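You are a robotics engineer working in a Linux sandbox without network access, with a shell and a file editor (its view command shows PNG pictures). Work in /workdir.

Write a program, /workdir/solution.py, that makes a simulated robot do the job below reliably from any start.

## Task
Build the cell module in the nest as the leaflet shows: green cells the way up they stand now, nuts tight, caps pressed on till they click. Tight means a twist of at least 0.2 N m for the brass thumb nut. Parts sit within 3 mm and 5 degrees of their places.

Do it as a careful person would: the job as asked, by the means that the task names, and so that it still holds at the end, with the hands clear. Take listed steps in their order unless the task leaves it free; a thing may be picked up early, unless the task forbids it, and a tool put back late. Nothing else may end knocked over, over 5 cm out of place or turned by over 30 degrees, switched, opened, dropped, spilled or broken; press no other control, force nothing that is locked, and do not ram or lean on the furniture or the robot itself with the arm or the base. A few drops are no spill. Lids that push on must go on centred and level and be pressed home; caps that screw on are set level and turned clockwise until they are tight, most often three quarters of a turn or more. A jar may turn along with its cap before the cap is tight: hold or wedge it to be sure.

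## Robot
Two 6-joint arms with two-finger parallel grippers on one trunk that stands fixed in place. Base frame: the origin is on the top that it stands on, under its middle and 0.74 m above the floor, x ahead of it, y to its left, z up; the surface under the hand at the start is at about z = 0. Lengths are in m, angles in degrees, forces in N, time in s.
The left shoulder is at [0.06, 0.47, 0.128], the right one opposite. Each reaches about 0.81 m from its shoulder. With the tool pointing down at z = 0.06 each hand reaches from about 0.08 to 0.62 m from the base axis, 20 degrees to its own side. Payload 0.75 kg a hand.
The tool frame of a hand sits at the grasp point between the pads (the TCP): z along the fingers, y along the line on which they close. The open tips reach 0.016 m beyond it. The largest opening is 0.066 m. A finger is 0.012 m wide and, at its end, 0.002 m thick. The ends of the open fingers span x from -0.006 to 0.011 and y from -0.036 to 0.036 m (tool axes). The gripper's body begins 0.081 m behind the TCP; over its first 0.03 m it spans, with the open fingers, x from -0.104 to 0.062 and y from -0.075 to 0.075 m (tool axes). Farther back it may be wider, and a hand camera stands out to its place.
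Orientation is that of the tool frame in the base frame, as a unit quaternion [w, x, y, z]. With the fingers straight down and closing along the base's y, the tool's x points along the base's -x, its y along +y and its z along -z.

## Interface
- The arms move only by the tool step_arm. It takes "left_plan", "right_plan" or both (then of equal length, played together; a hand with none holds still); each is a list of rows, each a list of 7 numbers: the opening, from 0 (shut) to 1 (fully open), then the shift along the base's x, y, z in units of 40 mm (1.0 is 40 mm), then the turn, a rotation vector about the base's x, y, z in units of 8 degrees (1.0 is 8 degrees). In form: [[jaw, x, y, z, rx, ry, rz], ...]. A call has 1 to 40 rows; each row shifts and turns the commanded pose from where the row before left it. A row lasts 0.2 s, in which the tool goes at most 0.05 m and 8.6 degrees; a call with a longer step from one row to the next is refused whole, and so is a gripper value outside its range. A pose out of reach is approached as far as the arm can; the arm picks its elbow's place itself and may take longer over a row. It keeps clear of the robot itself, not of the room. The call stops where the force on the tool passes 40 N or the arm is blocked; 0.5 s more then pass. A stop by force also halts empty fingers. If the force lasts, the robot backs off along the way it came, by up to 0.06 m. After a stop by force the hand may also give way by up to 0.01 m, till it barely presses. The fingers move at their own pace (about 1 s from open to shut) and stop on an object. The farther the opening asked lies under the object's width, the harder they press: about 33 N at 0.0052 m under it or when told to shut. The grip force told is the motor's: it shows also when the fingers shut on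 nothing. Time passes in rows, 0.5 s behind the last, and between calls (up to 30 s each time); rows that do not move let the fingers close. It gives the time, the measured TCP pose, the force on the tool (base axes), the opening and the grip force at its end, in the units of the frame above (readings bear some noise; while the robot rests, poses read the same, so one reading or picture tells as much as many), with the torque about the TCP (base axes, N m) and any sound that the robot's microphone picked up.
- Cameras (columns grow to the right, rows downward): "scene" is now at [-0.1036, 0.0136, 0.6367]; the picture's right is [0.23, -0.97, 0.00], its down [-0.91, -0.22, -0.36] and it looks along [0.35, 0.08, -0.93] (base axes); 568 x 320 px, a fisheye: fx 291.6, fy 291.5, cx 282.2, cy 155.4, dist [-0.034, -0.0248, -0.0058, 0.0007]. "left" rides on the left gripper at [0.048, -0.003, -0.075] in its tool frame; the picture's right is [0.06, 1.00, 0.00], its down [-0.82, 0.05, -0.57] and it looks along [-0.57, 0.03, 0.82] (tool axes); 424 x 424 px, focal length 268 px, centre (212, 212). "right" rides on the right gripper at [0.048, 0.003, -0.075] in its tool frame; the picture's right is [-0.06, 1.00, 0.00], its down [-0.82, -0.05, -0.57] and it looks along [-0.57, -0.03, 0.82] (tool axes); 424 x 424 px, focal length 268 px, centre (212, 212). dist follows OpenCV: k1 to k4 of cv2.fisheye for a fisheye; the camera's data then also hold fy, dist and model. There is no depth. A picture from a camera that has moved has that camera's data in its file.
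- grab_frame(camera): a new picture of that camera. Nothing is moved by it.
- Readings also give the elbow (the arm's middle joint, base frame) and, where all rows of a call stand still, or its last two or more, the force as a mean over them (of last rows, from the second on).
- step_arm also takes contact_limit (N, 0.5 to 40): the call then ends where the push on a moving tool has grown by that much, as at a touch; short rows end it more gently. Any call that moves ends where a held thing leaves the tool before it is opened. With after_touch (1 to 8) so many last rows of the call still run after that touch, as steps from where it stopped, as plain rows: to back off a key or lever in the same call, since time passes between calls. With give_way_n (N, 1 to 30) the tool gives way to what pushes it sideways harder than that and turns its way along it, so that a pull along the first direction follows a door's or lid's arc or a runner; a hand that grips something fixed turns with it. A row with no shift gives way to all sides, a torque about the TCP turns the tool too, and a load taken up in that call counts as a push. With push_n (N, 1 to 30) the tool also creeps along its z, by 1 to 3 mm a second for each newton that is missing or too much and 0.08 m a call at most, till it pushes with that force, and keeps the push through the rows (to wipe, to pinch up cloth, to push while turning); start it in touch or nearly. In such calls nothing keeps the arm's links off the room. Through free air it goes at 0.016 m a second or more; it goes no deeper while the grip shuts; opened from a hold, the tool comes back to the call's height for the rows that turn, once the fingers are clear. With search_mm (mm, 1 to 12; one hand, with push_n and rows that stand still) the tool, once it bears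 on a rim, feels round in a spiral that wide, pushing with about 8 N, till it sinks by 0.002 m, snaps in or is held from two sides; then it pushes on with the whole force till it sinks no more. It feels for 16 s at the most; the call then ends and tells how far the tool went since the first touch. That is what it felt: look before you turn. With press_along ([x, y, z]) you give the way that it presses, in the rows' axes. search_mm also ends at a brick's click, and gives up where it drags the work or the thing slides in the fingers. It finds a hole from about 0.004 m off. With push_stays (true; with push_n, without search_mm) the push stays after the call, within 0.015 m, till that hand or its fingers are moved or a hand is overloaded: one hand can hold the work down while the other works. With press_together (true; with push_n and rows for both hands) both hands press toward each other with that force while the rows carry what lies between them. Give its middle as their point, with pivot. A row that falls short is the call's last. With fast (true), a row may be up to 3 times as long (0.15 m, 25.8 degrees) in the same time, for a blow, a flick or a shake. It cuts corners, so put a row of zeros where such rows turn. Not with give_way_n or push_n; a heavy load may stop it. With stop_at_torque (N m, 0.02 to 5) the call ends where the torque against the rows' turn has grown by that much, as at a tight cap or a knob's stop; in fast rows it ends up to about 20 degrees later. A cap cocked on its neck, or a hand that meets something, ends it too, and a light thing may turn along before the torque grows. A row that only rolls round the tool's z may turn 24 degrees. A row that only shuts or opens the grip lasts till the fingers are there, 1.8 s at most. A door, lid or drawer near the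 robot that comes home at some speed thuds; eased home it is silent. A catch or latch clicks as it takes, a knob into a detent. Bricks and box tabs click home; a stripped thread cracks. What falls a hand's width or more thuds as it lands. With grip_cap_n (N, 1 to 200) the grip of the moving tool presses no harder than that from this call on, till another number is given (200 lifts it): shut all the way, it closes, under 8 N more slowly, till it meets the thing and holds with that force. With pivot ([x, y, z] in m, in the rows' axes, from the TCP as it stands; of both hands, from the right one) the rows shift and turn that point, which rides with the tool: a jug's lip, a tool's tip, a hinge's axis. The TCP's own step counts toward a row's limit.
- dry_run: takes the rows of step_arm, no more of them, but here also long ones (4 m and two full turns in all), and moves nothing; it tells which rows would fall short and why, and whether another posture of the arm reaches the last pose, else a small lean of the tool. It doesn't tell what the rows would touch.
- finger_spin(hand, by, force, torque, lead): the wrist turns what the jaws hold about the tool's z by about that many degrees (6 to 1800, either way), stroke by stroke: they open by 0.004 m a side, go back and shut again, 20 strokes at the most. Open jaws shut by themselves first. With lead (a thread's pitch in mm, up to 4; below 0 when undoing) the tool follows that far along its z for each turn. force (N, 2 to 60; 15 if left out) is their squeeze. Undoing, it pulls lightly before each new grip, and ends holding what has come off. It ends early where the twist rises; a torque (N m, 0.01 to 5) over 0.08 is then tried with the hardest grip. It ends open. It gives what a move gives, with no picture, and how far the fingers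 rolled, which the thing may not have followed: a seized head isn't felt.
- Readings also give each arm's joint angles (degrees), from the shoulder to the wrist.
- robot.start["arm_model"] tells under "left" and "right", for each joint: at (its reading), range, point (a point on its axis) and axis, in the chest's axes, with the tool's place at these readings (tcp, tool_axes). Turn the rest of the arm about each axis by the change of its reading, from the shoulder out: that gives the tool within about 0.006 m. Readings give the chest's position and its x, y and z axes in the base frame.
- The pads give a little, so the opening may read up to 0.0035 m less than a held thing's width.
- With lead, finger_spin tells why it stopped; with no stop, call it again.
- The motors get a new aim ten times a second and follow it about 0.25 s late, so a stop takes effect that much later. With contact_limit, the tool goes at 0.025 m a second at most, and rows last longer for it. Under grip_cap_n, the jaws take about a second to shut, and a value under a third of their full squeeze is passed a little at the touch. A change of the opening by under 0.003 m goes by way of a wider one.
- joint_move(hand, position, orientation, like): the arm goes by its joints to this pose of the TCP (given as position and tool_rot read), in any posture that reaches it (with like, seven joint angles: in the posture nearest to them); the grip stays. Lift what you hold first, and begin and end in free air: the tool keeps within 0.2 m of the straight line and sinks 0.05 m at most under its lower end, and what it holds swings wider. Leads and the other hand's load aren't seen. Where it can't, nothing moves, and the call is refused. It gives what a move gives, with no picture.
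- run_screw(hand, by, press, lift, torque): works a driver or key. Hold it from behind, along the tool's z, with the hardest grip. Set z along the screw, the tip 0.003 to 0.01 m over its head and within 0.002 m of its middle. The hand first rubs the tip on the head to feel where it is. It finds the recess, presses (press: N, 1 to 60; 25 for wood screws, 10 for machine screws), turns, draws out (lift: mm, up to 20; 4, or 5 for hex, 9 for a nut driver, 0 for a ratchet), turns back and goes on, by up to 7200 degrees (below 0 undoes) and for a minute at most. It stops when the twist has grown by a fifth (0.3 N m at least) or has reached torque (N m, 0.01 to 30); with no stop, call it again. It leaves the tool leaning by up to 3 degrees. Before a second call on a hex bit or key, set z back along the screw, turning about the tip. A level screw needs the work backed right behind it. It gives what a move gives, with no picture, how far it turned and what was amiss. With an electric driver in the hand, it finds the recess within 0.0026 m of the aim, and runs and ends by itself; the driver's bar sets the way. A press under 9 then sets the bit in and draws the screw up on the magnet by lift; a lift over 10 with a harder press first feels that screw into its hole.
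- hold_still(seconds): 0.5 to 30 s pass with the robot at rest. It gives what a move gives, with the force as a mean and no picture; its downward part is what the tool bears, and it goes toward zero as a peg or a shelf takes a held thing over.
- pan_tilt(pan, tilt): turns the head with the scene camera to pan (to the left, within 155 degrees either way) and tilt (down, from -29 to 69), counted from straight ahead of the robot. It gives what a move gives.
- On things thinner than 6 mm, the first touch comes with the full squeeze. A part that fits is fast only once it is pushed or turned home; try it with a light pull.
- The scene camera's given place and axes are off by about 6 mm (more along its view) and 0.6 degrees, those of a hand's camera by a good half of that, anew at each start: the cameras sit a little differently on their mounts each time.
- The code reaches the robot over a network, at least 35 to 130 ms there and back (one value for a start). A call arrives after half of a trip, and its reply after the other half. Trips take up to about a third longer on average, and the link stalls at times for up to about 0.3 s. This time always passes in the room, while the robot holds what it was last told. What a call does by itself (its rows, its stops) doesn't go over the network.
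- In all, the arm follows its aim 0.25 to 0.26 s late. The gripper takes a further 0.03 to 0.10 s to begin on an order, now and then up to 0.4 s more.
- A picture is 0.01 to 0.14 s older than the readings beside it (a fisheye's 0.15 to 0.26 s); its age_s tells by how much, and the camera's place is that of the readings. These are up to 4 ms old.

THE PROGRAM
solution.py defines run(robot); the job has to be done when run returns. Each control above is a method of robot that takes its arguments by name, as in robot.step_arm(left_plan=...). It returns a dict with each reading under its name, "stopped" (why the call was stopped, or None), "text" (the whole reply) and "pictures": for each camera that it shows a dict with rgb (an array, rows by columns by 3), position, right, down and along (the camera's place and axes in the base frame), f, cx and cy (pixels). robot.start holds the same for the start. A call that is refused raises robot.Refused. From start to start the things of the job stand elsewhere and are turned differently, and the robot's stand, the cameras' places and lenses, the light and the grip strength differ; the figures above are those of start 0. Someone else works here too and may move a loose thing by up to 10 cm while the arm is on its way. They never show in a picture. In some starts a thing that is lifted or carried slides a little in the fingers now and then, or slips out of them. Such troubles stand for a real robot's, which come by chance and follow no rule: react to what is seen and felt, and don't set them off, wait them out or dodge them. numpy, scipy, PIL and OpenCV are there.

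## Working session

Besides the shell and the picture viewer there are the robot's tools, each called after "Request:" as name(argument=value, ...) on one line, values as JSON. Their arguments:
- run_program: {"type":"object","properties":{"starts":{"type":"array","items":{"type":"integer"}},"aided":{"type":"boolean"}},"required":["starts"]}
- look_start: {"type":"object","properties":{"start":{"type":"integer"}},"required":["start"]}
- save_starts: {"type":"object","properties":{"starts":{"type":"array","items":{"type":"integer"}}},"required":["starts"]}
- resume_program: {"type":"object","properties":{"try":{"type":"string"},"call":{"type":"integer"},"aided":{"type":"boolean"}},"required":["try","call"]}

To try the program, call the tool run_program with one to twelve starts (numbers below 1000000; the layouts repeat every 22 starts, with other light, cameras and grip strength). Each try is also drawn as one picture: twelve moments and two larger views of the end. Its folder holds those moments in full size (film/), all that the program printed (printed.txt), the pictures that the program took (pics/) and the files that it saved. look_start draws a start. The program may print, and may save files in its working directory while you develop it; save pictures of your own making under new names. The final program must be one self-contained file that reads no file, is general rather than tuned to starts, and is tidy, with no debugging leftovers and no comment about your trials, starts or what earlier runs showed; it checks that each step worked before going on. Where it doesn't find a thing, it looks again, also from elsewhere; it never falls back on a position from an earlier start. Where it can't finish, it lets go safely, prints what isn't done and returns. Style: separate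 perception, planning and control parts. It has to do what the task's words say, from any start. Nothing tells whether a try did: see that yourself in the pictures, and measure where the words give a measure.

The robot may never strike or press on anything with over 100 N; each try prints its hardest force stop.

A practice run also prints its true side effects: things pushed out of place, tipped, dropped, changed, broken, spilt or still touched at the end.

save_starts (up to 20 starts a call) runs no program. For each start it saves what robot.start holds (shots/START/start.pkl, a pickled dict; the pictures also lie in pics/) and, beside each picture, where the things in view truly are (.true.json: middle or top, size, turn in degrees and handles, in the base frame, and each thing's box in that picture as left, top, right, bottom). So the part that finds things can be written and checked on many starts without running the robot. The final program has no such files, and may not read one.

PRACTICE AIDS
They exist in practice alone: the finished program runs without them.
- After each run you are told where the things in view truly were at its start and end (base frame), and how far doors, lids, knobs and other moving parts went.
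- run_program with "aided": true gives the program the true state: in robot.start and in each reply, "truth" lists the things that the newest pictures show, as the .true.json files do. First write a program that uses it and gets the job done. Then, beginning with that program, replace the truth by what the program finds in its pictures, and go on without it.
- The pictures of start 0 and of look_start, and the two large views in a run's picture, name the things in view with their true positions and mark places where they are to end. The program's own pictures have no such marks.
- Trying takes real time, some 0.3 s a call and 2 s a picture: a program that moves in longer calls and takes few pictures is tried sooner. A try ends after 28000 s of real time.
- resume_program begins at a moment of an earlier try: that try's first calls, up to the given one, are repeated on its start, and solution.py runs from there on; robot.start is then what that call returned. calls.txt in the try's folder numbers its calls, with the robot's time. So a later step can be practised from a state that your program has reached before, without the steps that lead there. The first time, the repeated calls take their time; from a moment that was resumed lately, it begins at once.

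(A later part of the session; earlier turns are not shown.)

Request:
run_program(starts=[0], aided=true)

```text
start 0: the program ran to its end; ended at 19 s after 23 calls; force stops 0; side effects: none; picture: runs/003_start0/film.png
truly, at the start (base frame, m): black cell carrier middle [0.093, -0.21, 0.042], turned 77.0 degrees; green battery cell middle [0.562, 0.168, 0.033], turned 51.0 degrees; green battery cell middle [0.473, 0.251, 0.033], turned 120.0 degrees; green battery cell middle [0.124, 0.194, 0.033], turned 103.0 degrees; green battery cell middle [0.46, 0.194, 0.033], turned -31.0 degrees; green battery cell middle [0.254, 0.252, 0.033], turned 150.0 degrees; green battery cell middle [0.294, 0.361, 0.033], turned 69.0 degrees; green battery cell middle [0.506, 0.172, 0.033], turned 167.0 degrees; green battery cell middle [0.177, 0.201, 0.033], turned -159.0 degrees; green battery cell middle [0.112, 0.243, 0.033], turned -80.0 degrees; green battery cell middle [0.279, 0.412, 0.033], turned 82.0 degrees; green battery cell middle [0.212, -0.04, 0.033], turned 7.0 degrees; green battery cell middle [0.138, 0.095, 0.033], turned 58.0 degrees; black top plate middle [0.398, -0.355, 0.009], turned 76.0 degrees; aluminium busbar middle [0.341, -0.331, 0.016], turned 6.0 degrees; copper busbar middle [0.387, 0.039, 0.022], turned 94.0 degrees
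truly, at the end (base frame, m): black cell carrier middle [0.093, -0.21, 0.042], turned 77.0 degrees; green battery cell middle [0.562, 0.168, 0.033], turned 51.0 degrees; green battery cell middle [0.473, 0.251, 0.033], turned 120.0 degrees; green battery cell middle [0.124, 0.194, 0.033], turned 103.0 degrees; green battery cell middle [0.46, 0.194, 0.033], turned -31.0 degrees; green battery cell middle [0.254, 0.252, 0.033], turned 150.0 degrees; green battery cell middle [0.294, 0.361, 0.033], turned 69.0 degrees; green battery cell middle [0.506, 0.172, 0.033], turned 167.0 degrees; green battery cell middle [0.177, 0.201, 0.033], turned -159.0 degrees; green battery cell middle [0.112, 0.243, 0.033], turned -80.0 degrees; green battery cell middle [0.279, 0.412, 0.033], turned 82.0 degrees; green battery cell middle [0.212, -0.04, 0.033], turned 7.0 degrees; green battery cell middle [0.138, 0.095, 0.033], turned 58.0 degrees; black top plate middle [0.398, -0.355, 0.009], turned 76.0 degrees; aluminium busbar middle [0.341, -0.331, 0.016], turned 6.0 degrees; copper busbar middle [0.387, 0.039, 0.022], turned 94.0 degrees
1.3] [-0.04  0.57  0.58] None [-6.8, -7.5, -1.5] 3.4 [] 1.13
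shot right 0.97 ['stopped', 'text', 'taken', 'truth', 'pictures']
move right [0.48 0.   0.22] err [  0.9 -27.4  -1.4] [ 0.27 -0.16  0.31] None [-4.5, -6.6, -0.6] 4.8 [] 0.94
shot right 0.69 ['stopped', 'text', 'taken', 'truth', 'pictures']
move right [0.48 0.1  0.22] err [   0.9 -127.5   -1. ] [ 0.3  -0.27  0.2 ] None [-2.7, -3.8, -0.5] 5.8 [] 0.51
shot right 1.19 ['stopped', 'text', 'taken', 'truth', 'pictures']
taken
move right [0.5  0.1  0.14] err [ -18.9 -127.3   77.9] [  0.32 -10.16   0.17] None [-4.3, -6.5, 0.3] 6.7 [] 0.66
shot right 0.64 ['stopped', 'text', 'taken', 'truth', 'pictures']
move right [0.5  0.   0.14] err [-19.5 -24.7  71.1] [ 0.51 -9.43  0.44] None [-0.1, 0.4, 3.8] 7.6 [] 0.55
shot right 0.78 ['stopped', 'text', 'taken', 'truth', 'pictures']
move right [ 0.5  -0.1   0.14] err [  3.2  -5.  -18.9] [-1.35  1.23 -0.94] None [15.9, 15.0, 1.1] 9.1 [] 0.98
shot right 0.66 ['stopped', 'text', 'taken', 'truth', 'pictures']
move right [0.33 0.   0.14] err [-5.   2.3 14.4] [ 1.03 -1.26  0.11] None [-8.7, -16.1, -5.2] 11.0 [] 1.08
shot right 1.23 ['stopped', 'text', 'taken', 'truth', 'pictures']
move right [0.33 0.   0.14] err [0.  1.  7.7] [  0.41 -15.86  -0.7 ] None [-4.6, -5.9, 1.0] 12.3 [] 0.96
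shot right 0.7 ['stopped', 'text', 'taken', 'truth', 'pictures']
move right [ 0.34 -0.34  0.12] err [-1.3  3.9  2.6] [0.23 1.26 0.  ] None [8.8, 3.6, 1.1] 15.1 [] 1.92
shot right 0.78 ['stopped', 'text', 'taken', 'truth', 'pictures']
move right [ 0.12 -0.22  0.16] err [-0.1 -8.   1.9] [-0.11 -1.15  0.57] None [-1.1, -5.6, -3.9] 17.2 [] 1.51
shot right 1.23 ['stopped', 'text', 'taken', 'truth', 'pictures']
clock: 18.6
left_position: [0.301, 0.3496, 0.2537]
left_tool_rot: [-0.002, -0.001, 1.0, -0.003]
left_wrist_force: [4.2, -2.5, 0.9]
left_torque: [-0.01, -0.11, 0.05]
left_width: 0.0659
left_grip_force: 0.0
left_joint angles: [26.2, -16.8, 0.0, 102.8, 0.5, 94.1, 26.3]
left_elbow: [0.0323, 0.4824, 0.4309]
right_position: [0.12, -0.2277, 0.1622]
right_tool_rot: [0.01, -0.005, 1.0, -0.001]
right_wrist_force: [-0.5, -6.3, -3.3]
right_torque: [0.31, 0.05, -0.03]
right_width: 0.0659
right_grip_force: 0.0
right_joint angles: [76.9, -19.3, 0.0, 122.6, -1.1, 76.5, 76.6]
right_elbow: [0.0497, -0.51, 0.4321]
chest position: [0.0001, 0.0001, 0.1281]
chest axes: [[1.0, 0.0, 0.0], [0.0, 1.0, 0.0], [0.0, 0.0, 1.0]]
head pan, tilt: [0.0, 55.1]
shot scene 1.47 ['stopped', 'text', 'taken', 'truth', 'pictures']
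```

```bash
cd /workdir && ls runs/003_start0 runs/003_start0/pics runs/003_start0/film && head -60 runs/003_start0/printed.txt && cat runs/003_start0/calls.txt
```

```text
runs/003_start0:
calls.txt
film
film.png
pics
printed.txt
solution.py

runs/003_start0/film:
00_0s.png
01_0s.png
02_6s.png
03_6s.png
04_11s.png
05_11s.png
06_17s.png
07_17s.png
08_19s.png
09_19s.png
10_19s.png
11_19s.png

runs/003_start0/pics:
000_left.json
000_left.png
000_right.json
000_right.png
000_scene.json
000_scene.png
003_right.json
003_right.png
005_right.json
005_right.png
008_right.json
008_right.png
010_right.json
010_right.png
012_right.json
012_right.png
014_right.json
014_right.png
017_right.json
017_right.png
019_right.json
019_right.png
021_right.json
021_right.png
024_right.json
024_right.png
026_scene.json
026_scene.png
['Refused', 'start']
move left [0.3  0.35 0.25] err [ 3.1 -1.1  4.5] [-0.34  0.    0.11] None [7.4, -4.2, 3.6] 1.8 [] 1.08
clock: 1.8
left_position: [0.3031, 0.3489, 0.2545]
left_tool_rot: [0.0, -0.001, 1.0, -0.003]
left_wrist_force: [7.4, -4.2, 3.6]
left_torque: [-0.06, -0.28, 0.01]
left_width: 0.0659
left_grip_force: 0.2
left_joint angles: [26.2, -16.5, 0.0, 102.4, 0.4, 94.0, 26.3]
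left_elbow: [0.0357, 0.4834, 0.4317]
right_position: [0.3331, -0.1151, 0.2153]
right_tool_rot: [-0.005, -0.002, 1.0, -0.005]
right_wrist_force: [0.5, 1.1, 1.1]
right_torque: [0.1, 0.05, 0.01]
right_width: 0.0659
right_grip_force: 0.2
right_joint angles: [52.4, 18.5, 0.0, 67.5, 0.2, 94.9, 52.1]
right_elbow: [0.1508, -0.3525, 0.3921]
left joints allow a turn about the tool's z of: [200.0, -140.0]
chest position: [0.0001, 0.0001, 0.1281]
chest axes: [[1.0, 0.0, 0.0], [0.0, 1.0, 0.0], [0.0, 0.0, 1.0]]
head pan, tilt: [13.6, 68.8]
move right [ 0.48 -0.1   0.22] err [-4.   1.3 -1.3] [-0.04  0.57  0.58] None [-6.8, -7.5, -1.5] 3.4 [] 1.13
shot right 0.97 ['stopped', 'text', 'taken', 'truth', 'pictures']
move right [0.48 0.   0.22] err [  0.9 -27.4  -1.4] [ 0.27 -0.16  0.31] None [-4.5, -6.6, -0.6] 4.8 [] 0.94
shot right 0.69 ['stopped', 'text', 'taken', 'truth', 'pictures']
move right [0.48 0.1  0.22] err [   0.9 -127.5   -1. ] [ 0.3  -0.27  0.2 ] None [-2.7, -3.8, -0.5] 5.8 [] 0.51
shot right 1.19 ['stopped', 'text', 'taken', 'truth', 'pictures']
taken
move right [0.5  0.1  0.14] err [ -18.9 -127.3   77.9] [  0.32 -10.16   0.17] None [-4.3, -6.5, 0.3] 6.7 [] 0.66
shot right 0.64 ['stopped', 'text', 'taken', 'truth', 'pictures']
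move right [0.5  0.   0.14] err [-19.5 -24.7  71.1] [ 0.51 -9.43  0.44] None [-0.1, 0.4, 3.8] 7.6 [] 0.55
shot right 0.78 ['stopped', 'text', 'taken', 'truth', 'pictures']
move right [ 0.5  -0.1   0.14] err [  3.2  -5.  -18.9] [-1.35  1.23 -0.94] None [15.9, 15.0, 1.1] 9.1 [] 0.98
shot right 0.66 ['stopped', 'text', 'taken', 'truth', 'pictures']
move right [0.33 0.   0.14] err [-5.   2.3 14.4] [ 1.03 -1.26  0.11] None [-8.7, -16.1, -5.2] 11.0 [] 1.08
shot right 1.23 ['stopped', 'text', 'taken', 'truth', 'pictures']
move right [0.33 0.   0.14] err [0.  1.  7.7] [  0.41 -15.86  -0.7 ] None [-4.6, -5.9, 1.0] 12.3 [] 0.96
shot right 0.7 ['stopped', 'text', 'taken', 'truth', 'pictures']
move right [ 0.34 -0.34  0.12] err [-1.3  3.9  2.6] [0.23 1.26 0.  ] None [8.8, 3.6, 1.1] 15.1 [] 1.92
shot right 0.78 ['stopped', 'text', 'taken', 'truth', 'pictures']
move right [ 0.12 -0.22  0.16] err [-0.1 -8.   1.9] [-0.11 -1.15  0.57] None [-1.1, -5.6, -3.9] 17.2 [] 1.51
shot right 1.23 ['stopped', 'text', 'taken', 'truth', 'pictures']
clock: 18.6
left_position: [0.301, 0.3496, 0.2537]
left_tool_rot: [-0.002, -0.001, 1.0, -0.003]
left_wrist_force: [4.2, -2.5, 0.9]
left_torque: [-0.01, -0.11, 0.05]
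left_width: 0.0659
left_grip_force: 0.0
left_joint angles: [26.2, -16.8, 0.0, 102.8, 0.5, 94.1, 26.3]
left_elbow: [0.0323, 0.4824, 0.4309]
right_position: [0.12, -0.2277, 0.1622]
right_tool_rot: [0.01, -0.005, 1.0, -0.001]
right_wrist_force: [-0.5, -6.3, -3.3]
right_torque: [0.31, 0.05, -0.03]
right_width: 0.0659
right_grip_force: 0.0
right_joint angles: [76.9, -19.3, 0.0, 122.6, -1.1, 76.5, 76.6]
1 1.8 s step_arm
2 3.4 s step_arm
3 3.5 s grab_frame
4 4.8 s step_arm
5 5.0 s grab_frame
6 5.8 s step_arm
7 5.9 s grab_frame
8 6.7 s step_arm
9 6.8 s grab_frame
10 7.6 s step_arm
11 7.7 s grab_frame
12 9.1 s step_arm
13 9.2 s grab_frame
14 11.0 s step_arm
15 11.1 s grab_frame
16 12.3 s step_arm
17 12.4 s grab_frame
18 15.1 s step_arm
19 15.2 s grab_frame
20 17.2 s step_arm
21 17.3 s grab_frame
22 18.6 s pan_tilt
23 18.7 s grab_frame
```

View /workdir/runs/003_start0/film.png

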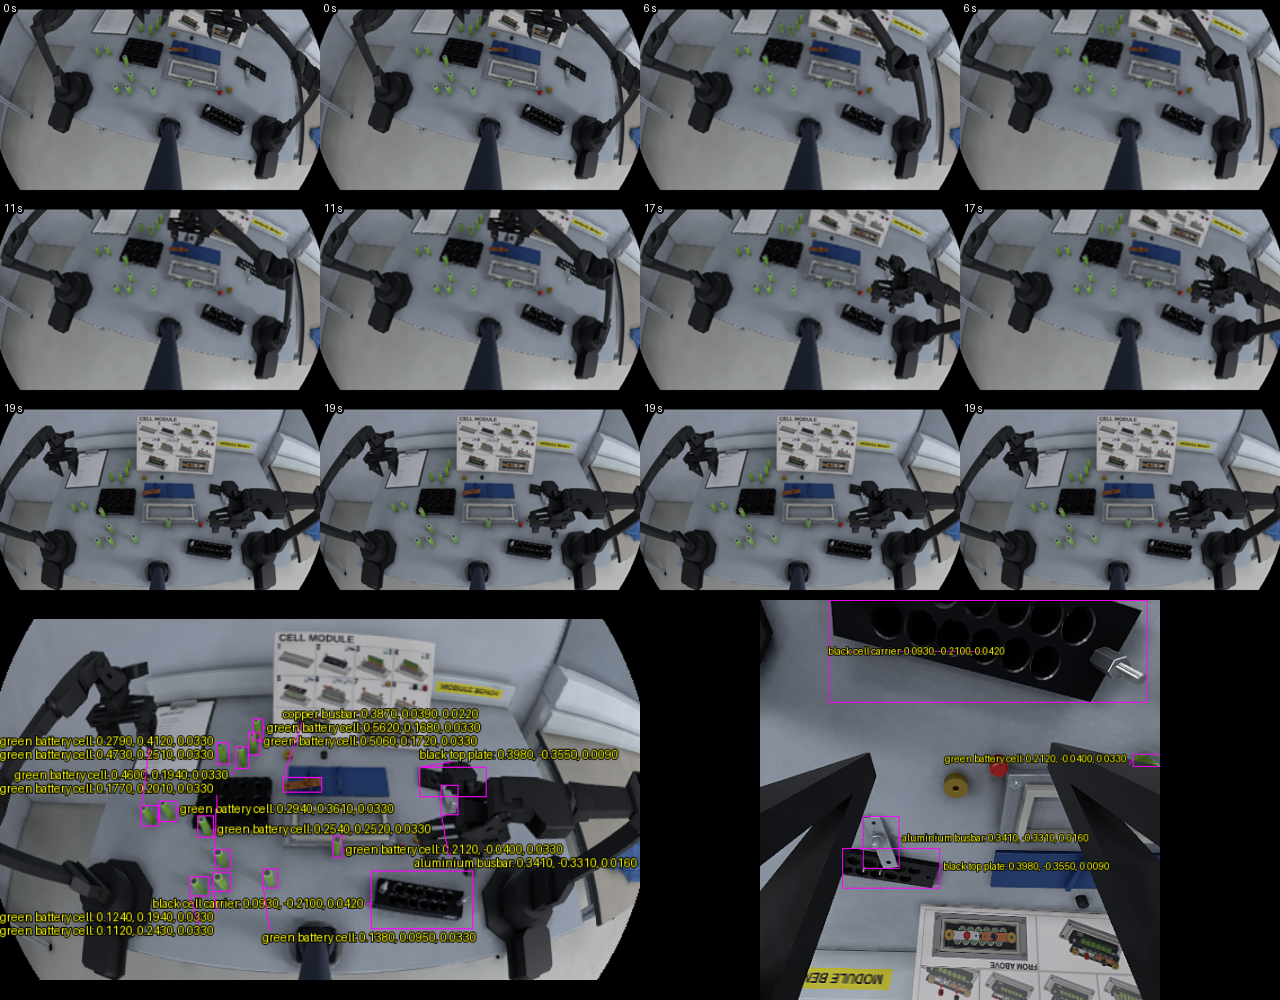

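```bash
cd /workdir && cat > tmp/mont.py <<'EOF'
import sys, cv2, numpy as np
def mont(files,out,cols=3,scale=1.0,rot=False,label=True,gamma=1.0):
    ims=[]
    for f in files:
        im=cv2.imread(f) if isinstance(f,str) else f
        if rot: im=im[::-1,::-1].copy()
        if gamma!=1: im=(255*(im/255.)**gamma).astype(np.uint8)
        im=cv2.resize(im,None,fx=scale,fy=scale,interpolation=cv2.INTER_CUBIC)
        if label and isinstance(f,str): cv2.putText(im,f.split('/')[-1][:-4],(5,16),0,0.5,(0,255,255),1)
        ims.append(im)
    H=max(i.shape[0] for i in ims); W=max(i.shape[1] for i in ims)
    ims=[cv2.copyMakeBorder(i,0,H-i.shape[0],0,W-i.shape[1],0) for i in ims]
    while len(ims)%cols: ims.append(np.zeros_like(ims[0]))
    cv2.imwrite(out,np.vstack([np.hstack(ims[i:i+cols]) for i in range(0,len(ims),cols)]))
if __name__=='__main__':
    import argparse
    a=argparse.ArgumentParser(); a.add_argument('files',nargs='+'); a.add_argument('-o',default='/workdir/tmp/m.png'); a.add_argument('-c',type=int,default=3); a.add_argument('-s',type=float,default=1); a.add_argument('-r',action='store_true'); a.add_argument('-g',type=float,default=1)
    a=a.parse_args(); mont(a.files,a.o,a.c,a.s,a.r,True,a.g)
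EOF
python3 tmp/mont.py runs/003_start0/pics/0{03,05,12,14,17,19,21,24}_right.png -c 4 -r
```

```text
(no output)
```

View /workdir/tmp/m.png

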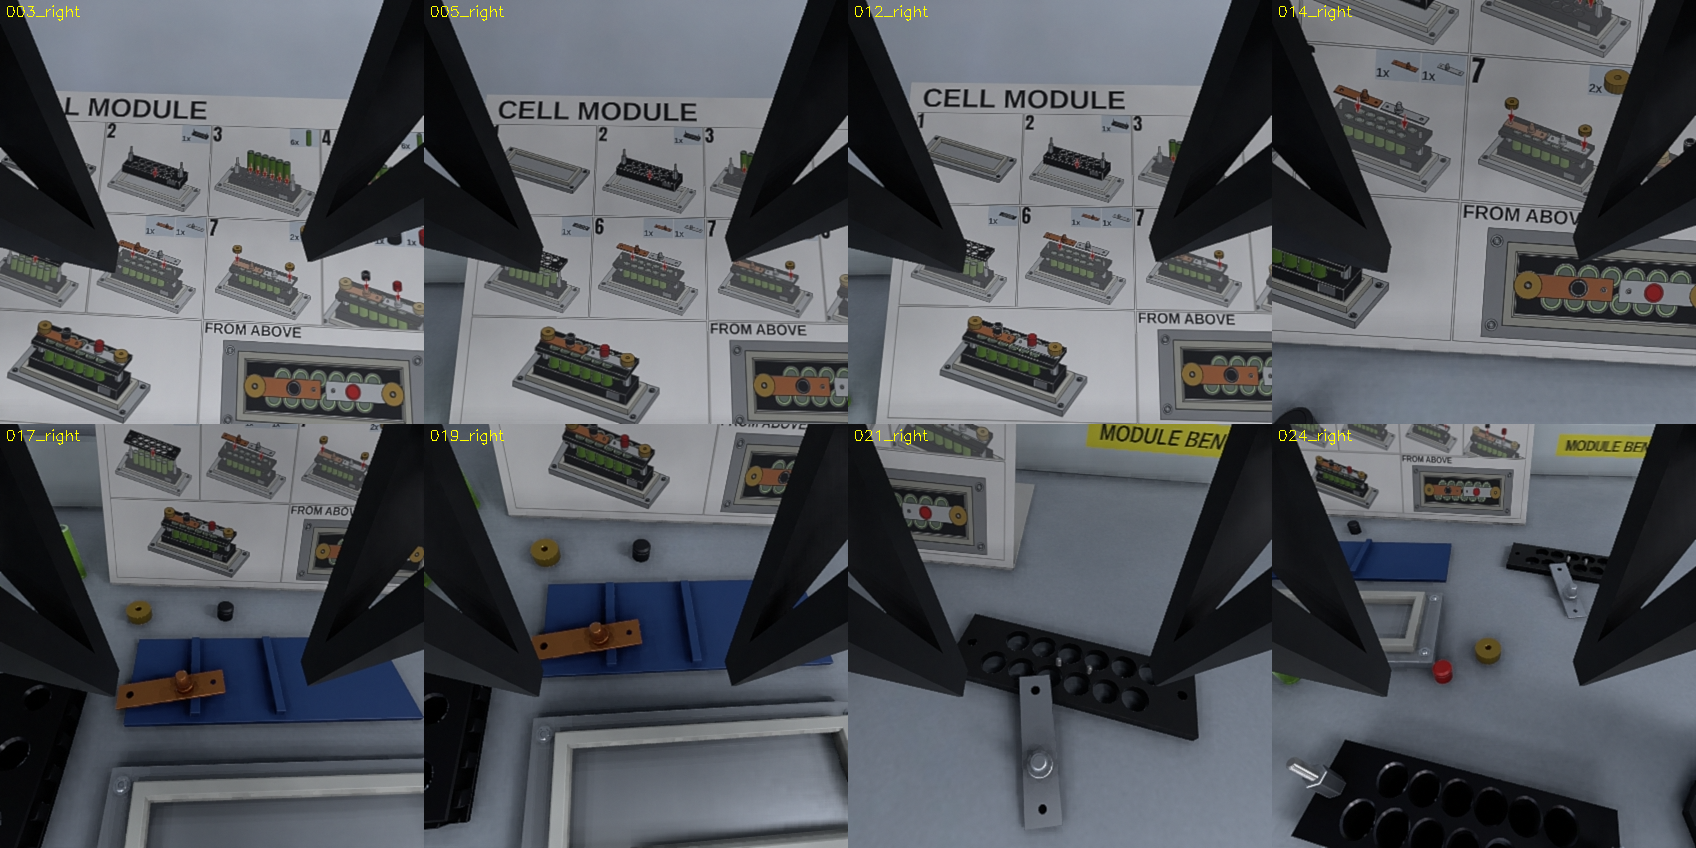

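```bash
cd /workdir && python3 tmp/mont.py runs/003_start0/pics/0{03,14}_right.png -c 2 -r -s 2.2 -g 0.8; python3 tmp/mont.py shots/{0,1,2,3,4,5,6,9,11,12,14,15}/pics/000_right.png -c 4 -r -o tmp/m2.png
```

```text
(no output)
```

View /workdir/tmp/m.png

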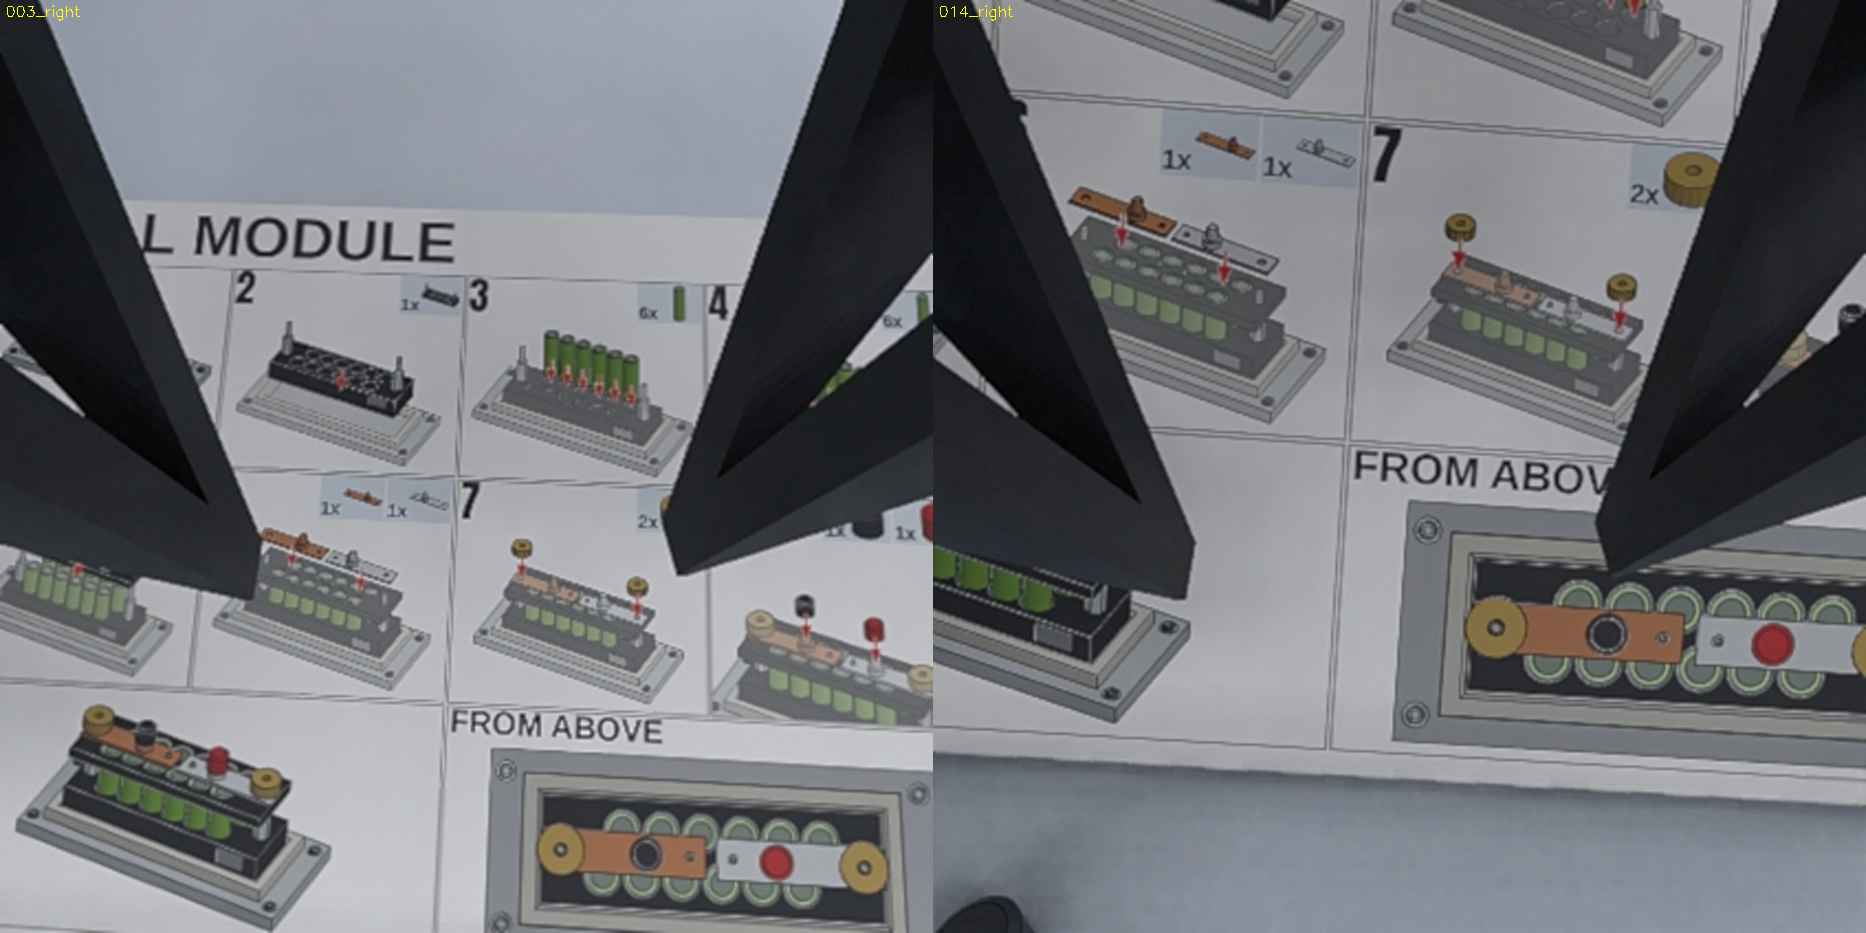

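View /workdir/tmp/m2.png

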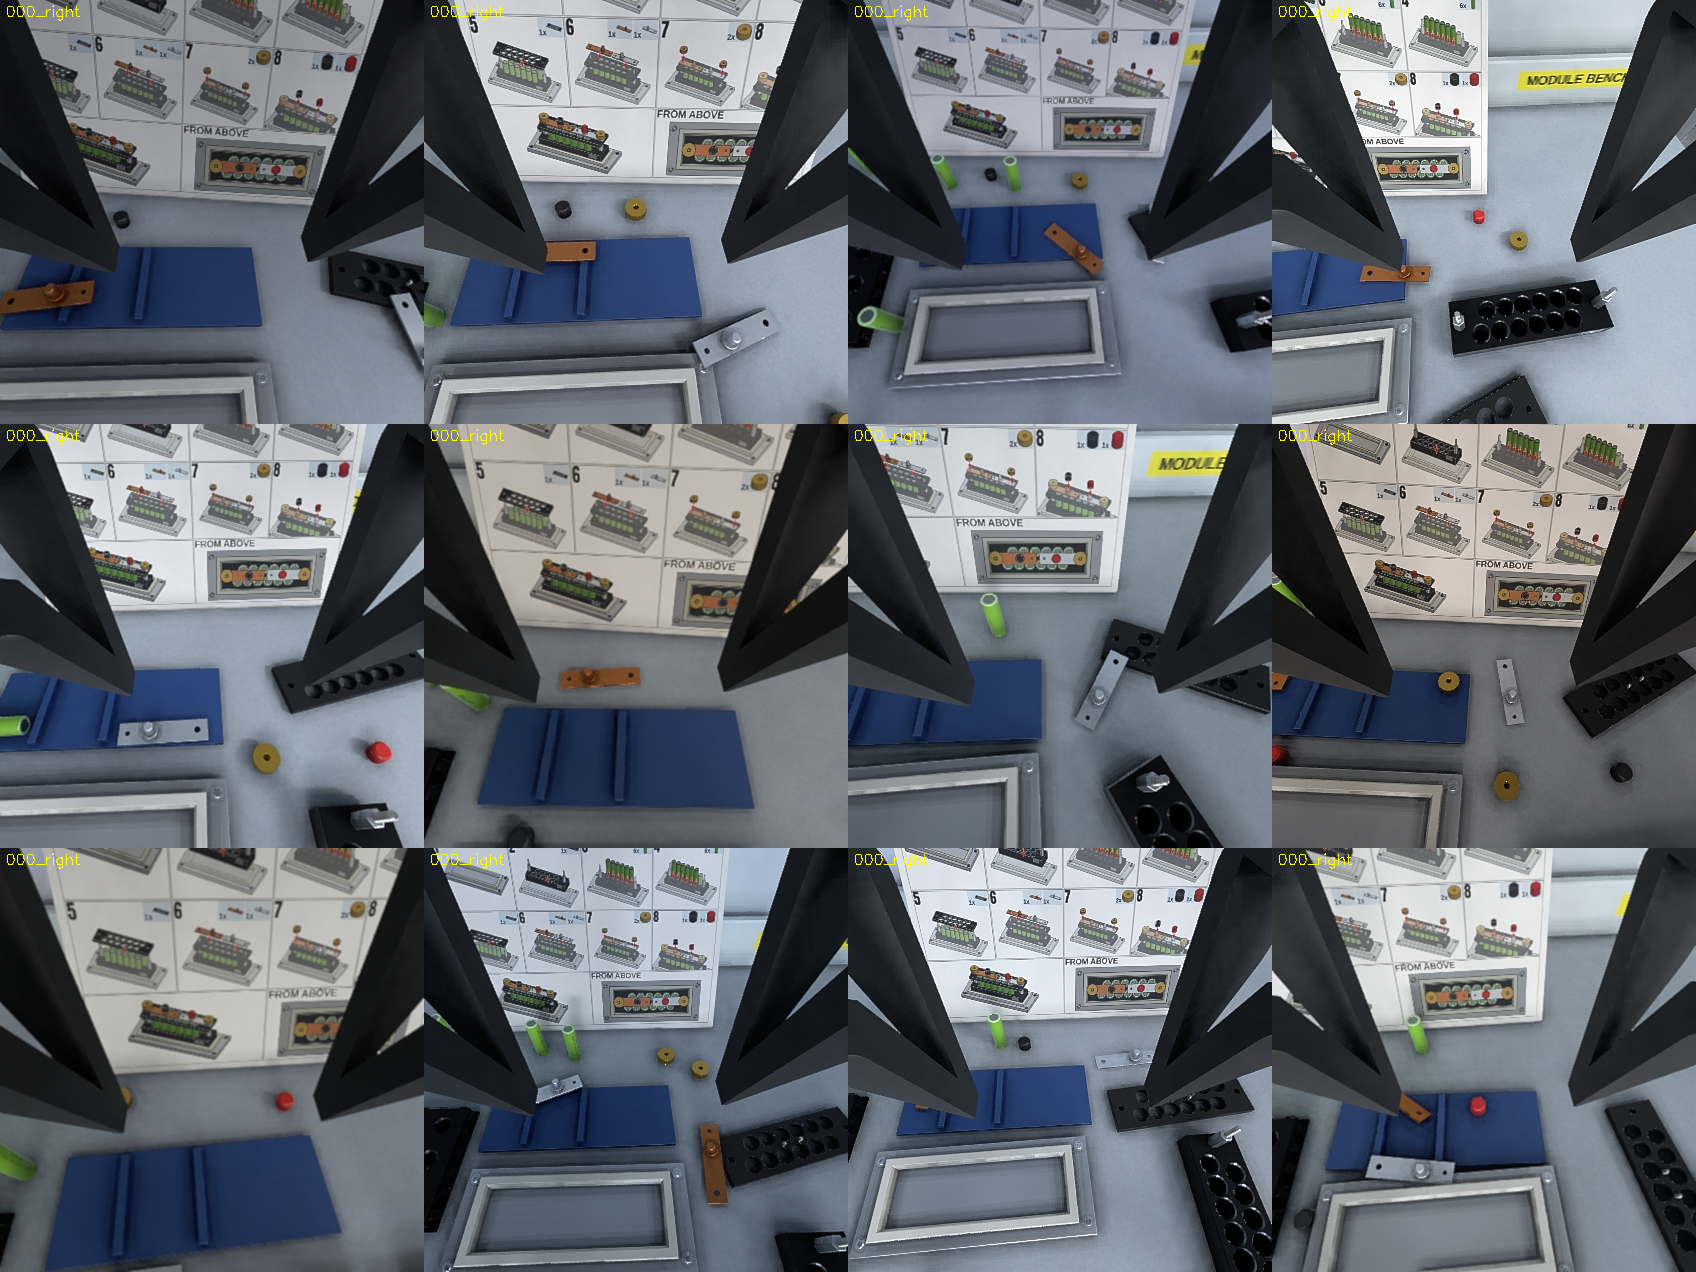

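```bash
cd /workdir && mkdir -p dev && cat > dev/kin0.py <<'EOF'
import pickle, numpy as np
from scipy.spatial.transform import Rotation as Rot
np.set_printoptions(precision=4,suppress=True,linewidth=160)
for s in (0,1,7,13):
  d=pickle.load(open(f'/workdir/shots/{s}/start.pkl','rb'))
  for h in ('left','right'):
    m=d['arm_model'][h]
    P=np.array(m['point']);A=np.array(m['axis']);q=np.radians(m['at'])
    tcp=np.array(m['tcp']);T=np.array(m['tool_axes']).T
    # back to zero
    for j in range(6,-1,-1):
        if j==2: continue
        a=A[j]/np.linalg.norm(A[j]); R=Rot.from_rotvec(-q[j]*a).as_matrix()
        for k in range(j+1,7):
            if k==2: continue
            P[k]=P[j]+R@(P[k]-P[j]); A[k]=R@A[k]
        tcp=P[j]+R@(tcp-P[j]); T=R@T
    if s<2: print(s,h);print(np.c_[P,A]);print(tcp);print(T)
    p=d['pictures'][h]
    Rc=np.array([p['right'],p['down'],p['along']]).T
    Rt=np.array(m['tool_axes']).T
    print(s,h,'cam in tool',Rt.T@(p['position']-np.array(d[h+'_position'])),(Rt.T@Rc).T.ravel(),p['f'],p['cx'],p['cy'])
for s in range(20):
  d=pickle.load(open(f'/workdir/shots/{s}/start.pkl','rb'))
  print(s,[(p['f'],p['cx'],p['cy']) for p in d['pictures'].values()], d['pictures']['scene']['dist'])
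EOF
python3 dev/kin0.py
```

```text
0 left
[[ 0.06    0.47   -0.048   0.      0.     -1.    ]
 [ 0.06    0.47    0.      0.      1.      0.    ]
 [ 0.06    0.47    0.      0.      0.      0.    ]
 [ 0.1195  0.47    0.3     0.      1.     -0.    ]
 [ 0.1195  0.47    0.5     0.0001 -0.     -1.    ]
 [ 0.1195  0.47    0.6     0.      1.     -0.0001]
 [ 0.1195  0.4701  0.7047  0.0001  0.     -1.    ]]
[0.1194 0.4701 0.7997]
[[ 1.      0.0008 -0.0009]
 [-0.0007  1.      0.    ]
 [ 0.001   0.      1.    ]]
0 left cam in tool [ 0.0474 -0.0028 -0.0745] [ 0.0599  0.9982  0.0004 -0.8164  0.0491 -0.5754 -0.5744  0.0342  0.8179] 267.6 212.0 212.0
0 right
[[ 0.06   -0.47   -0.048   0.      0.      1.    ]
 [ 0.06   -0.47    0.      0.      1.      0.    ]
 [ 0.06   -0.47    0.      0.      0.      0.    ]
 [ 0.1195 -0.47    0.3001  0.      1.     -0.    ]
 [ 0.1195 -0.47    0.5001 -0.0001 -0.      1.    ]
 [ 0.1195 -0.47    0.6001 -0.0001  1.     -0.    ]
 [ 0.1195 -0.47    0.7049 -0.      0.      1.    ]]
[ 0.1195 -0.4701  0.7999]
[[ 1.     -0.0009 -0.0008]
 [ 0.0009  1.      0.    ]
 [ 0.0008  0.      1.    ]]
0 right cam in tool [ 0.0477  0.0041 -0.0739] [-0.0599  0.9982  0.0004 -0.8162 -0.0489 -0.5758 -0.5747 -0.0348  0.8176] 267.6 212.0 212.0
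1 left
[[ 0.06    0.47   -0.048   0.      0.     -1.    ]
 [ 0.06    0.47    0.      0.      1.      0.    ]
 [ 0.06    0.47    0.      0.      0.      0.    ]
 [ 0.1196  0.4701  0.3     0.      1.      0.    ]
 [ 0.1195  0.47    0.5    -0.     -0.     -1.    ]
 [ 0.1195  0.47    0.6     0.      1.     -0.    ]
 [ 0.1195  0.47    0.7048  0.0001 -0.     -1.    ]]
[0.1194 0.47   0.7998]
[[ 1.      0.0007 -0.0009]
 [-0.0007  1.      0.    ]
 [ 0.0009 -0.      1.    ]]
1 left cam in tool [ 0.0473 -0.0027 -0.0743] [ 0.0587  0.9983 -0.0008 -0.8165  0.0476 -0.5753 -0.5742  0.0344  0.818 ] 267.6 212.0 212.0
1 right
[[ 0.06   -0.47   -0.048   0.      0.      1.    ]
 [ 0.06   -0.47    0.     -0.0001  1.      0.    ]
 [ 0.06   -0.47    0.      0.      0.      0.    ]
 [ 0.1195 -0.4701  0.3    -0.0001  1.      0.    ]
 [ 0.1195 -0.47    0.5    -0.0001 -0.      1.    ]
 [ 0.1195 -0.47    0.6    -0.0001  1.      0.0001]
 [ 0.1195 -0.4701  0.7047 -0.0001 -0.0001  1.    ]]
[ 0.1195 -0.47    0.7998]
[[ 1.     -0.001  -0.0009]
 [ 0.0009  1.     -0.0001]
 [ 0.0009  0.0001  1.    ]]
1 right cam in tool [ 0.0479  0.0045 -0.0739] [-0.061   0.9982 -0.0008 -0.8164 -0.0504 -0.5753 -0.5742 -0.0345  0.8179] 267.6 212.0 212.0
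7 left cam in tool [ 0.0478 -0.0023 -0.0744] [ 0.0596  0.9982 -0.0003 -0.8172  0.0486 -0.5744 -0.5734  0.0345  0.8186] 267.6 212.0 212.0
7 right cam in tool [ 0.0494  0.0032 -0.0736] [-0.06    0.9983 -0.0003 -0.817  -0.0494 -0.5746 -0.5735 -0.0343  0.8185] 267.6 212.0 212.0
13 left cam in tool [ 0.0485 -0.0032 -0.0742] [ 0.0583  0.9983 -0.0007 -0.8165  0.0473 -0.5755 -0.5745  0.0341  0.8179] 267.6 212.0 212.0
13 right cam in tool [ 0.0472  0.0013 -0.0741] [-0.0609  0.9981 -0.0005 -0.8164 -0.0501 -0.5754 -0.5745 -0.0345  0.8179] 267.6 212.0 212.0
0 [(291.6, 282.2, 155.4), (267.6, 212.0, 212.0), (267.6, 212.0, 212.0)] [-0.034  -0.0248 -0.0058  0.0007]
1 [(291.6, 282.2, 155.4), (267.6, 212.0, 212.0), (267.6, 212.0, 212.0)] [-0.034  -0.0248 -0.0058  0.0007]
2 [(291.6, 282.2, 155.4), (267.6, 212.0, 212.0), (267.6, 212.0, 212.0)] [-0.034  -0.0248 -0.0058  0.0007]
3 [(291.6, 282.2, 155.4), (267.6, 212.0, 212.0), (267.6, 212.0, 212.0)] [-0.034  -0.0248 -0.0058  0.0007]
4 [(291.6, 282.2, 155.4), (267.6, 212.0, 212.0), (267.6, 212.0, 212.0)] [-0.034  -0.0248 -0.0058  0.0007]
5 [(291.6, 282.2, 155.4), (267.6, 212.0, 212.0), (267.6, 212.0, 212.0)] [-0.034  -0.0248 -0.0058  0.0007]
6 [(291.6, 282.2, 155.4), (267.6, 212.0, 212.0), (267.6, 212.0, 212.0)] [-0.034  -0.0248 -0.0058  0.0007]
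7 [(291.6, 282.2, 155.4), (267.6, 212.0, 212.0), (267.6, 212.0, 212.0)] [-0.034  -0.0248 -0.0058  0.0007]
8 [(291.6, 282.2, 155.4), (267.6, 212.0, 212.0), (267.6, 212.0, 212.0)] [-0.034  -0.0248 -0.0058  0.0007]
9 [(291.6, 282.2, 155.4), (267.6, 212.0, 212.0), (267.6, 212.0, 212.0)] [-0.034  -0.0248 -0.0058  0.0007]
10 [(291.6, 282.2, 155.4), (267.6, 212.0, 212.0), (267.6, 212.0, 212.0)] [-0.034  -0.0248 -0.0058  0.0007]
11 [(291.6, 282.2, 155.4), (267.6, 212.0, 212.0), (267.6, 212.0, 212.0)] [-0.034  -0.0248 -0.0058  0.0007]
12 [(291.6, 282.2, 155.4), (267.6, 212.0, 212.0), (267.6, 212.0, 212.0)] [-0.034  -0.0248 -0.0058  0.0007]
13 [(291.6, 282.2, 155.4), (267.6, 212.0, 212.0), (267.6, 212.0, 212.0)] [-0.034  -0.0248 -0.0058  0.0007]
14 [(291.6, 282.2, 155.4), (267.6, 212.0, 212.0), (267.6, 212.0, 212.0)] [-0.034  -0.0248 -0.0058  0.0007]
15 [(291.6, 282.2, 155.4), (267.6, 212.0, 212.0), (267.6, 212.0, 212.0)] [-0.034  -0.0248 -0.0058  0.0007]
16 [(291.6, 282.2, 155.4), (267.6, 212.0, 212.0), (267.6, 212.0, 212.0)] [-0.034  -0.0248 -0.0058  0.0007]
17 [(291.6, 282.2, 155.4), (267.6, 212.0, 212.0), (267.6, 212.0, 212.0)] [-0.034  -0.0248 -0.0058  0.0007]
18 [(291.6, 282.2, 155.4), (267.6, 212.0, 212.0), (267.6, 212.0, 212.0)] [-0.034  -0.0248 -0.0058  0.0007]
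19 [(291.6, 282.2, 155.4), (267.6, 212.0, 212.0), (267.6, 212.0, 212.0)] [-0.034  -0.0248 -0.0058  0.0007]
```

```bash
cd /workdir && cat > dev/base.py <<'EOF'
import numpy as np, pickle, time
from scipy.spatial.transform import Rotation as Rot
np.set_printoptions(precision=4,suppress=True,linewidth=170)
def Rq(q): return Rot.from_quat([q[1],q[2],q[3],q[0]]).as_matrix()
def rz(a): c,s=np.cos(a),np.sin(a); return np.array([[c,-s,0],[s,c,0],[0,0,1.]])
def ry(a): c,s=np.cos(a),np.sin(a); return np.array([[c,0,s],[0,1.,0],[-s,0,c]])
def rx(a): c,s=np.cos(a),np.sin(a); return np.array([[1.,0,0],[0,c,-s],[0,s,c]])
R0=np.diag([-1.,1,-1])
D=np.pi/180
def ori(yaw=0,pitch=0,roll=0):
    return rz(yaw*D)@ry(-pitch*D)@rx(roll*D)@R0
SG={'left':-1,'right':1}
def shoulder(h): return np.array([0.06,-0.47*SG[h],0.128])
LO=np.array([-175,-104,2,-175,-105,-175.])*D; HI=np.array([175,70,178,175,126,175.])*D
def fk(h,q):
    s=SG[h]; A=rz(s*q[0])@ry(q[1]); B=A@ry(q[2]); R=B@rz(s*q[3])@ry(q[4])@rz(s*q[5])
    return shoulder(h)+A@[0.0595,0,0.3]+B@[0,0,0.3]+R@[0,0,0.2],R
def ik(h,p,R):
    s=SG[h]; W=np.array(p)-0.2*R[:,2]-shoulder(h)
    q1=np.arctan2(W[1],W[0]); r=np.hypot(W[0],W[1]); d=np.hypot(r,W[2]); L1=np.hypot(.0595,.3); a0=np.arctan2(.0595,.3)
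    c=(d*d-L1*L1-.09)/(2*L1*.3)
    if abs(c)>=1: return None
    e=np.arccos(c); u=np.arctan2(r,W[2])-np.arctan2(.3*np.sin(e),L1+.3*np.cos(e))
    q2=u-a0; q3=e+a0
    M=(rz(q1)@ry(q2+q3)).T@R
    q5=np.arccos(np.clip(M[2,2],-1,1)); q4=np.arctan2(M[1,2],M[0,2]); q6=np.arctan2(M[2,1],-M[2,0])
    q=np.array([s*q1,q2,q3,s*q4,q5,s*q6])
    return q if np.all(q>LO+.03) and np.all(q<HI-.03) else None
class B:
    def __init__(s,robot):
        s.r=robot; s.st=robot.start; s.log=[]; s.cmd={h:s.pose(h) for h in SG}
    def pose(s,h): return np.array(s.st[h+'_position']),Rq(s.st[h+'_tool_rot'])
    def rows(s,h,rows,**kw):
        s.st=s.r.step_arm(**{h+'_plan':[list(map(float,r)) for r in rows]},**kw)
        return s.st
    def move(s,h,p,R,jaw=1,verbose=True,**kw):
        p0,R0_=s.pose(h)
        d=np.array(p)-p0; w=Rot.from_matrix(R@R0_.T).as_rotvec(degrees=True)
        n=int(max(np.linalg.norm(d)/0.04,np.linalg.norm(w)/8))+1
        t=time.time()
        s.rows(h,[[jaw,*(d/n/0.04),*(w/n/8)]]*n,**kw)
        p1,R1=s.pose(h)
        if verbose: print('move',h,np.round(p,4),'err',np.round((p1-p)*1000,1),np.round(Rot.from_matrix(R1@R.T).as_rotvec(degrees=True),2),s.st['stopped'],s.st[h+'_wrist_force'],s.st['clock'],round(time.time()-t,2))
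    def shot(s,c,tag=''):
        r=s.r.grab_frame(camera=c)
        s.log.append(dict(cam=c,tag=tag,pic=r['pictures'][c],st={k:v for k,v in s.st.items() if k!='pictures'},truth=r.get('truth')))
        return r
    def save(s): pickle.dump(s.log,open('log.pkl','wb'))
EOF
cat > dev/e2.py <<'EOF'

def run(robot):
    b=B(robot)
    t0=time.time(); print('t0',t0)
    b.move('left',[0.25,0.42,0.28],ori(0))
    h='right'
    b.move(h,[0.30,-0.15,0.20],ori(0))
    def show(t):
        p,R=b.pose(h); print(t,np.round(p*1000,1),Rot.from_matrix(R@R0.T).as_rotvec(degrees=True).round(2),b.st[h+'_wrist_force'],b.st[h+'_joint angles'],b.st['clock'])
    show('start')
    for i in range(3): b.rows(h,[[1,0,0,0,0,0,0]]); show('zero')
    for ax in range(3):
        for sg in (1,-1):
            for i in range(5):
                r=[1,0,0,0,0,0,0]; r[1+ax]=sg/40
                b.rows(h,[r]); show(f'ax{ax} {sg}')
    for sg in (1,-1):
        for i in range(4):
            b.rows(h,[[1,0,0,0,sg/8,0,0]]); show(f'rx {sg}')
    b.st=robot.hold_still(seconds=2); show('hold')
    b.rows(h,[[1,0,0,0,0,0,0]]*10); show('zero10')
    rng=np.random.default_rng(1)
    nest=np.array([0.29,0.0,0.0])
    for h in ('right','left'):
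        n=0
        while n<22:
            yaw=rng.uniform(-30,110)*SG[h]; R=ori(yaw,rng.uniform(-20,15),rng.uniform(-20,20))
            if n%4==3: R=ori(rng.uniform(130,200)*SG[h],rng.uniform(-30,0),rng.uniform(-20,20))
            along=R@[-0.574,0,0.818]; dist=rng.uniform(0.23,0.36)
            cam=nest+rng.uniform(-.03,.03,3)*[1,1,0]-dist*(along+R@[0.82,0,0.57]*0.2)
            p=cam-R@[0.048,0,-0.075]
            q=ik(h,p,R)
            if q is None or q[2]<35*D or p[2]<0.14 or p[0]>0.42 or p[0]<0.13: continue
            qq=[q[0],q[1],0,*q[2:]]
            try:
                qu=Rot.from_matrix(R).as_quat()
                b.move(h,b.pose(h)[0]*[1,1,0]+[0,0,max(0.2,b.pose(h)[0][2])],b.pose(h)[1],verbose=False) if b.pose(h)[0][2]<0.18 and False else None
                b.st=robot.joint_move(hand=h,position=[float(x) for x in p+[0,0,0.03]],orientation=[float(x) for x in (qu[3],*qu[:3])],like=[float(x/D) for x in qq])
                b.move(h,p,R)
            except robot.Refused as e:
                print('refused',e); continue
            b.shot(h,'nest'); n+=1
        qu=Rot.from_matrix(ori(0)).as_quat()
        b.st=robot.joint_move(hand=h,position=[0.25,-0.42*SG[h],0.28],orientation=[float(x) for x in (qu[3],*qu[:3])],like=[0,-20,0,100,0,90,0])
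    b.save()
    print('t1',time.time(),time.time()-t0)
EOF
cat dev/base.py dev/e2.py > solution.py
```

```text
(no output)
```

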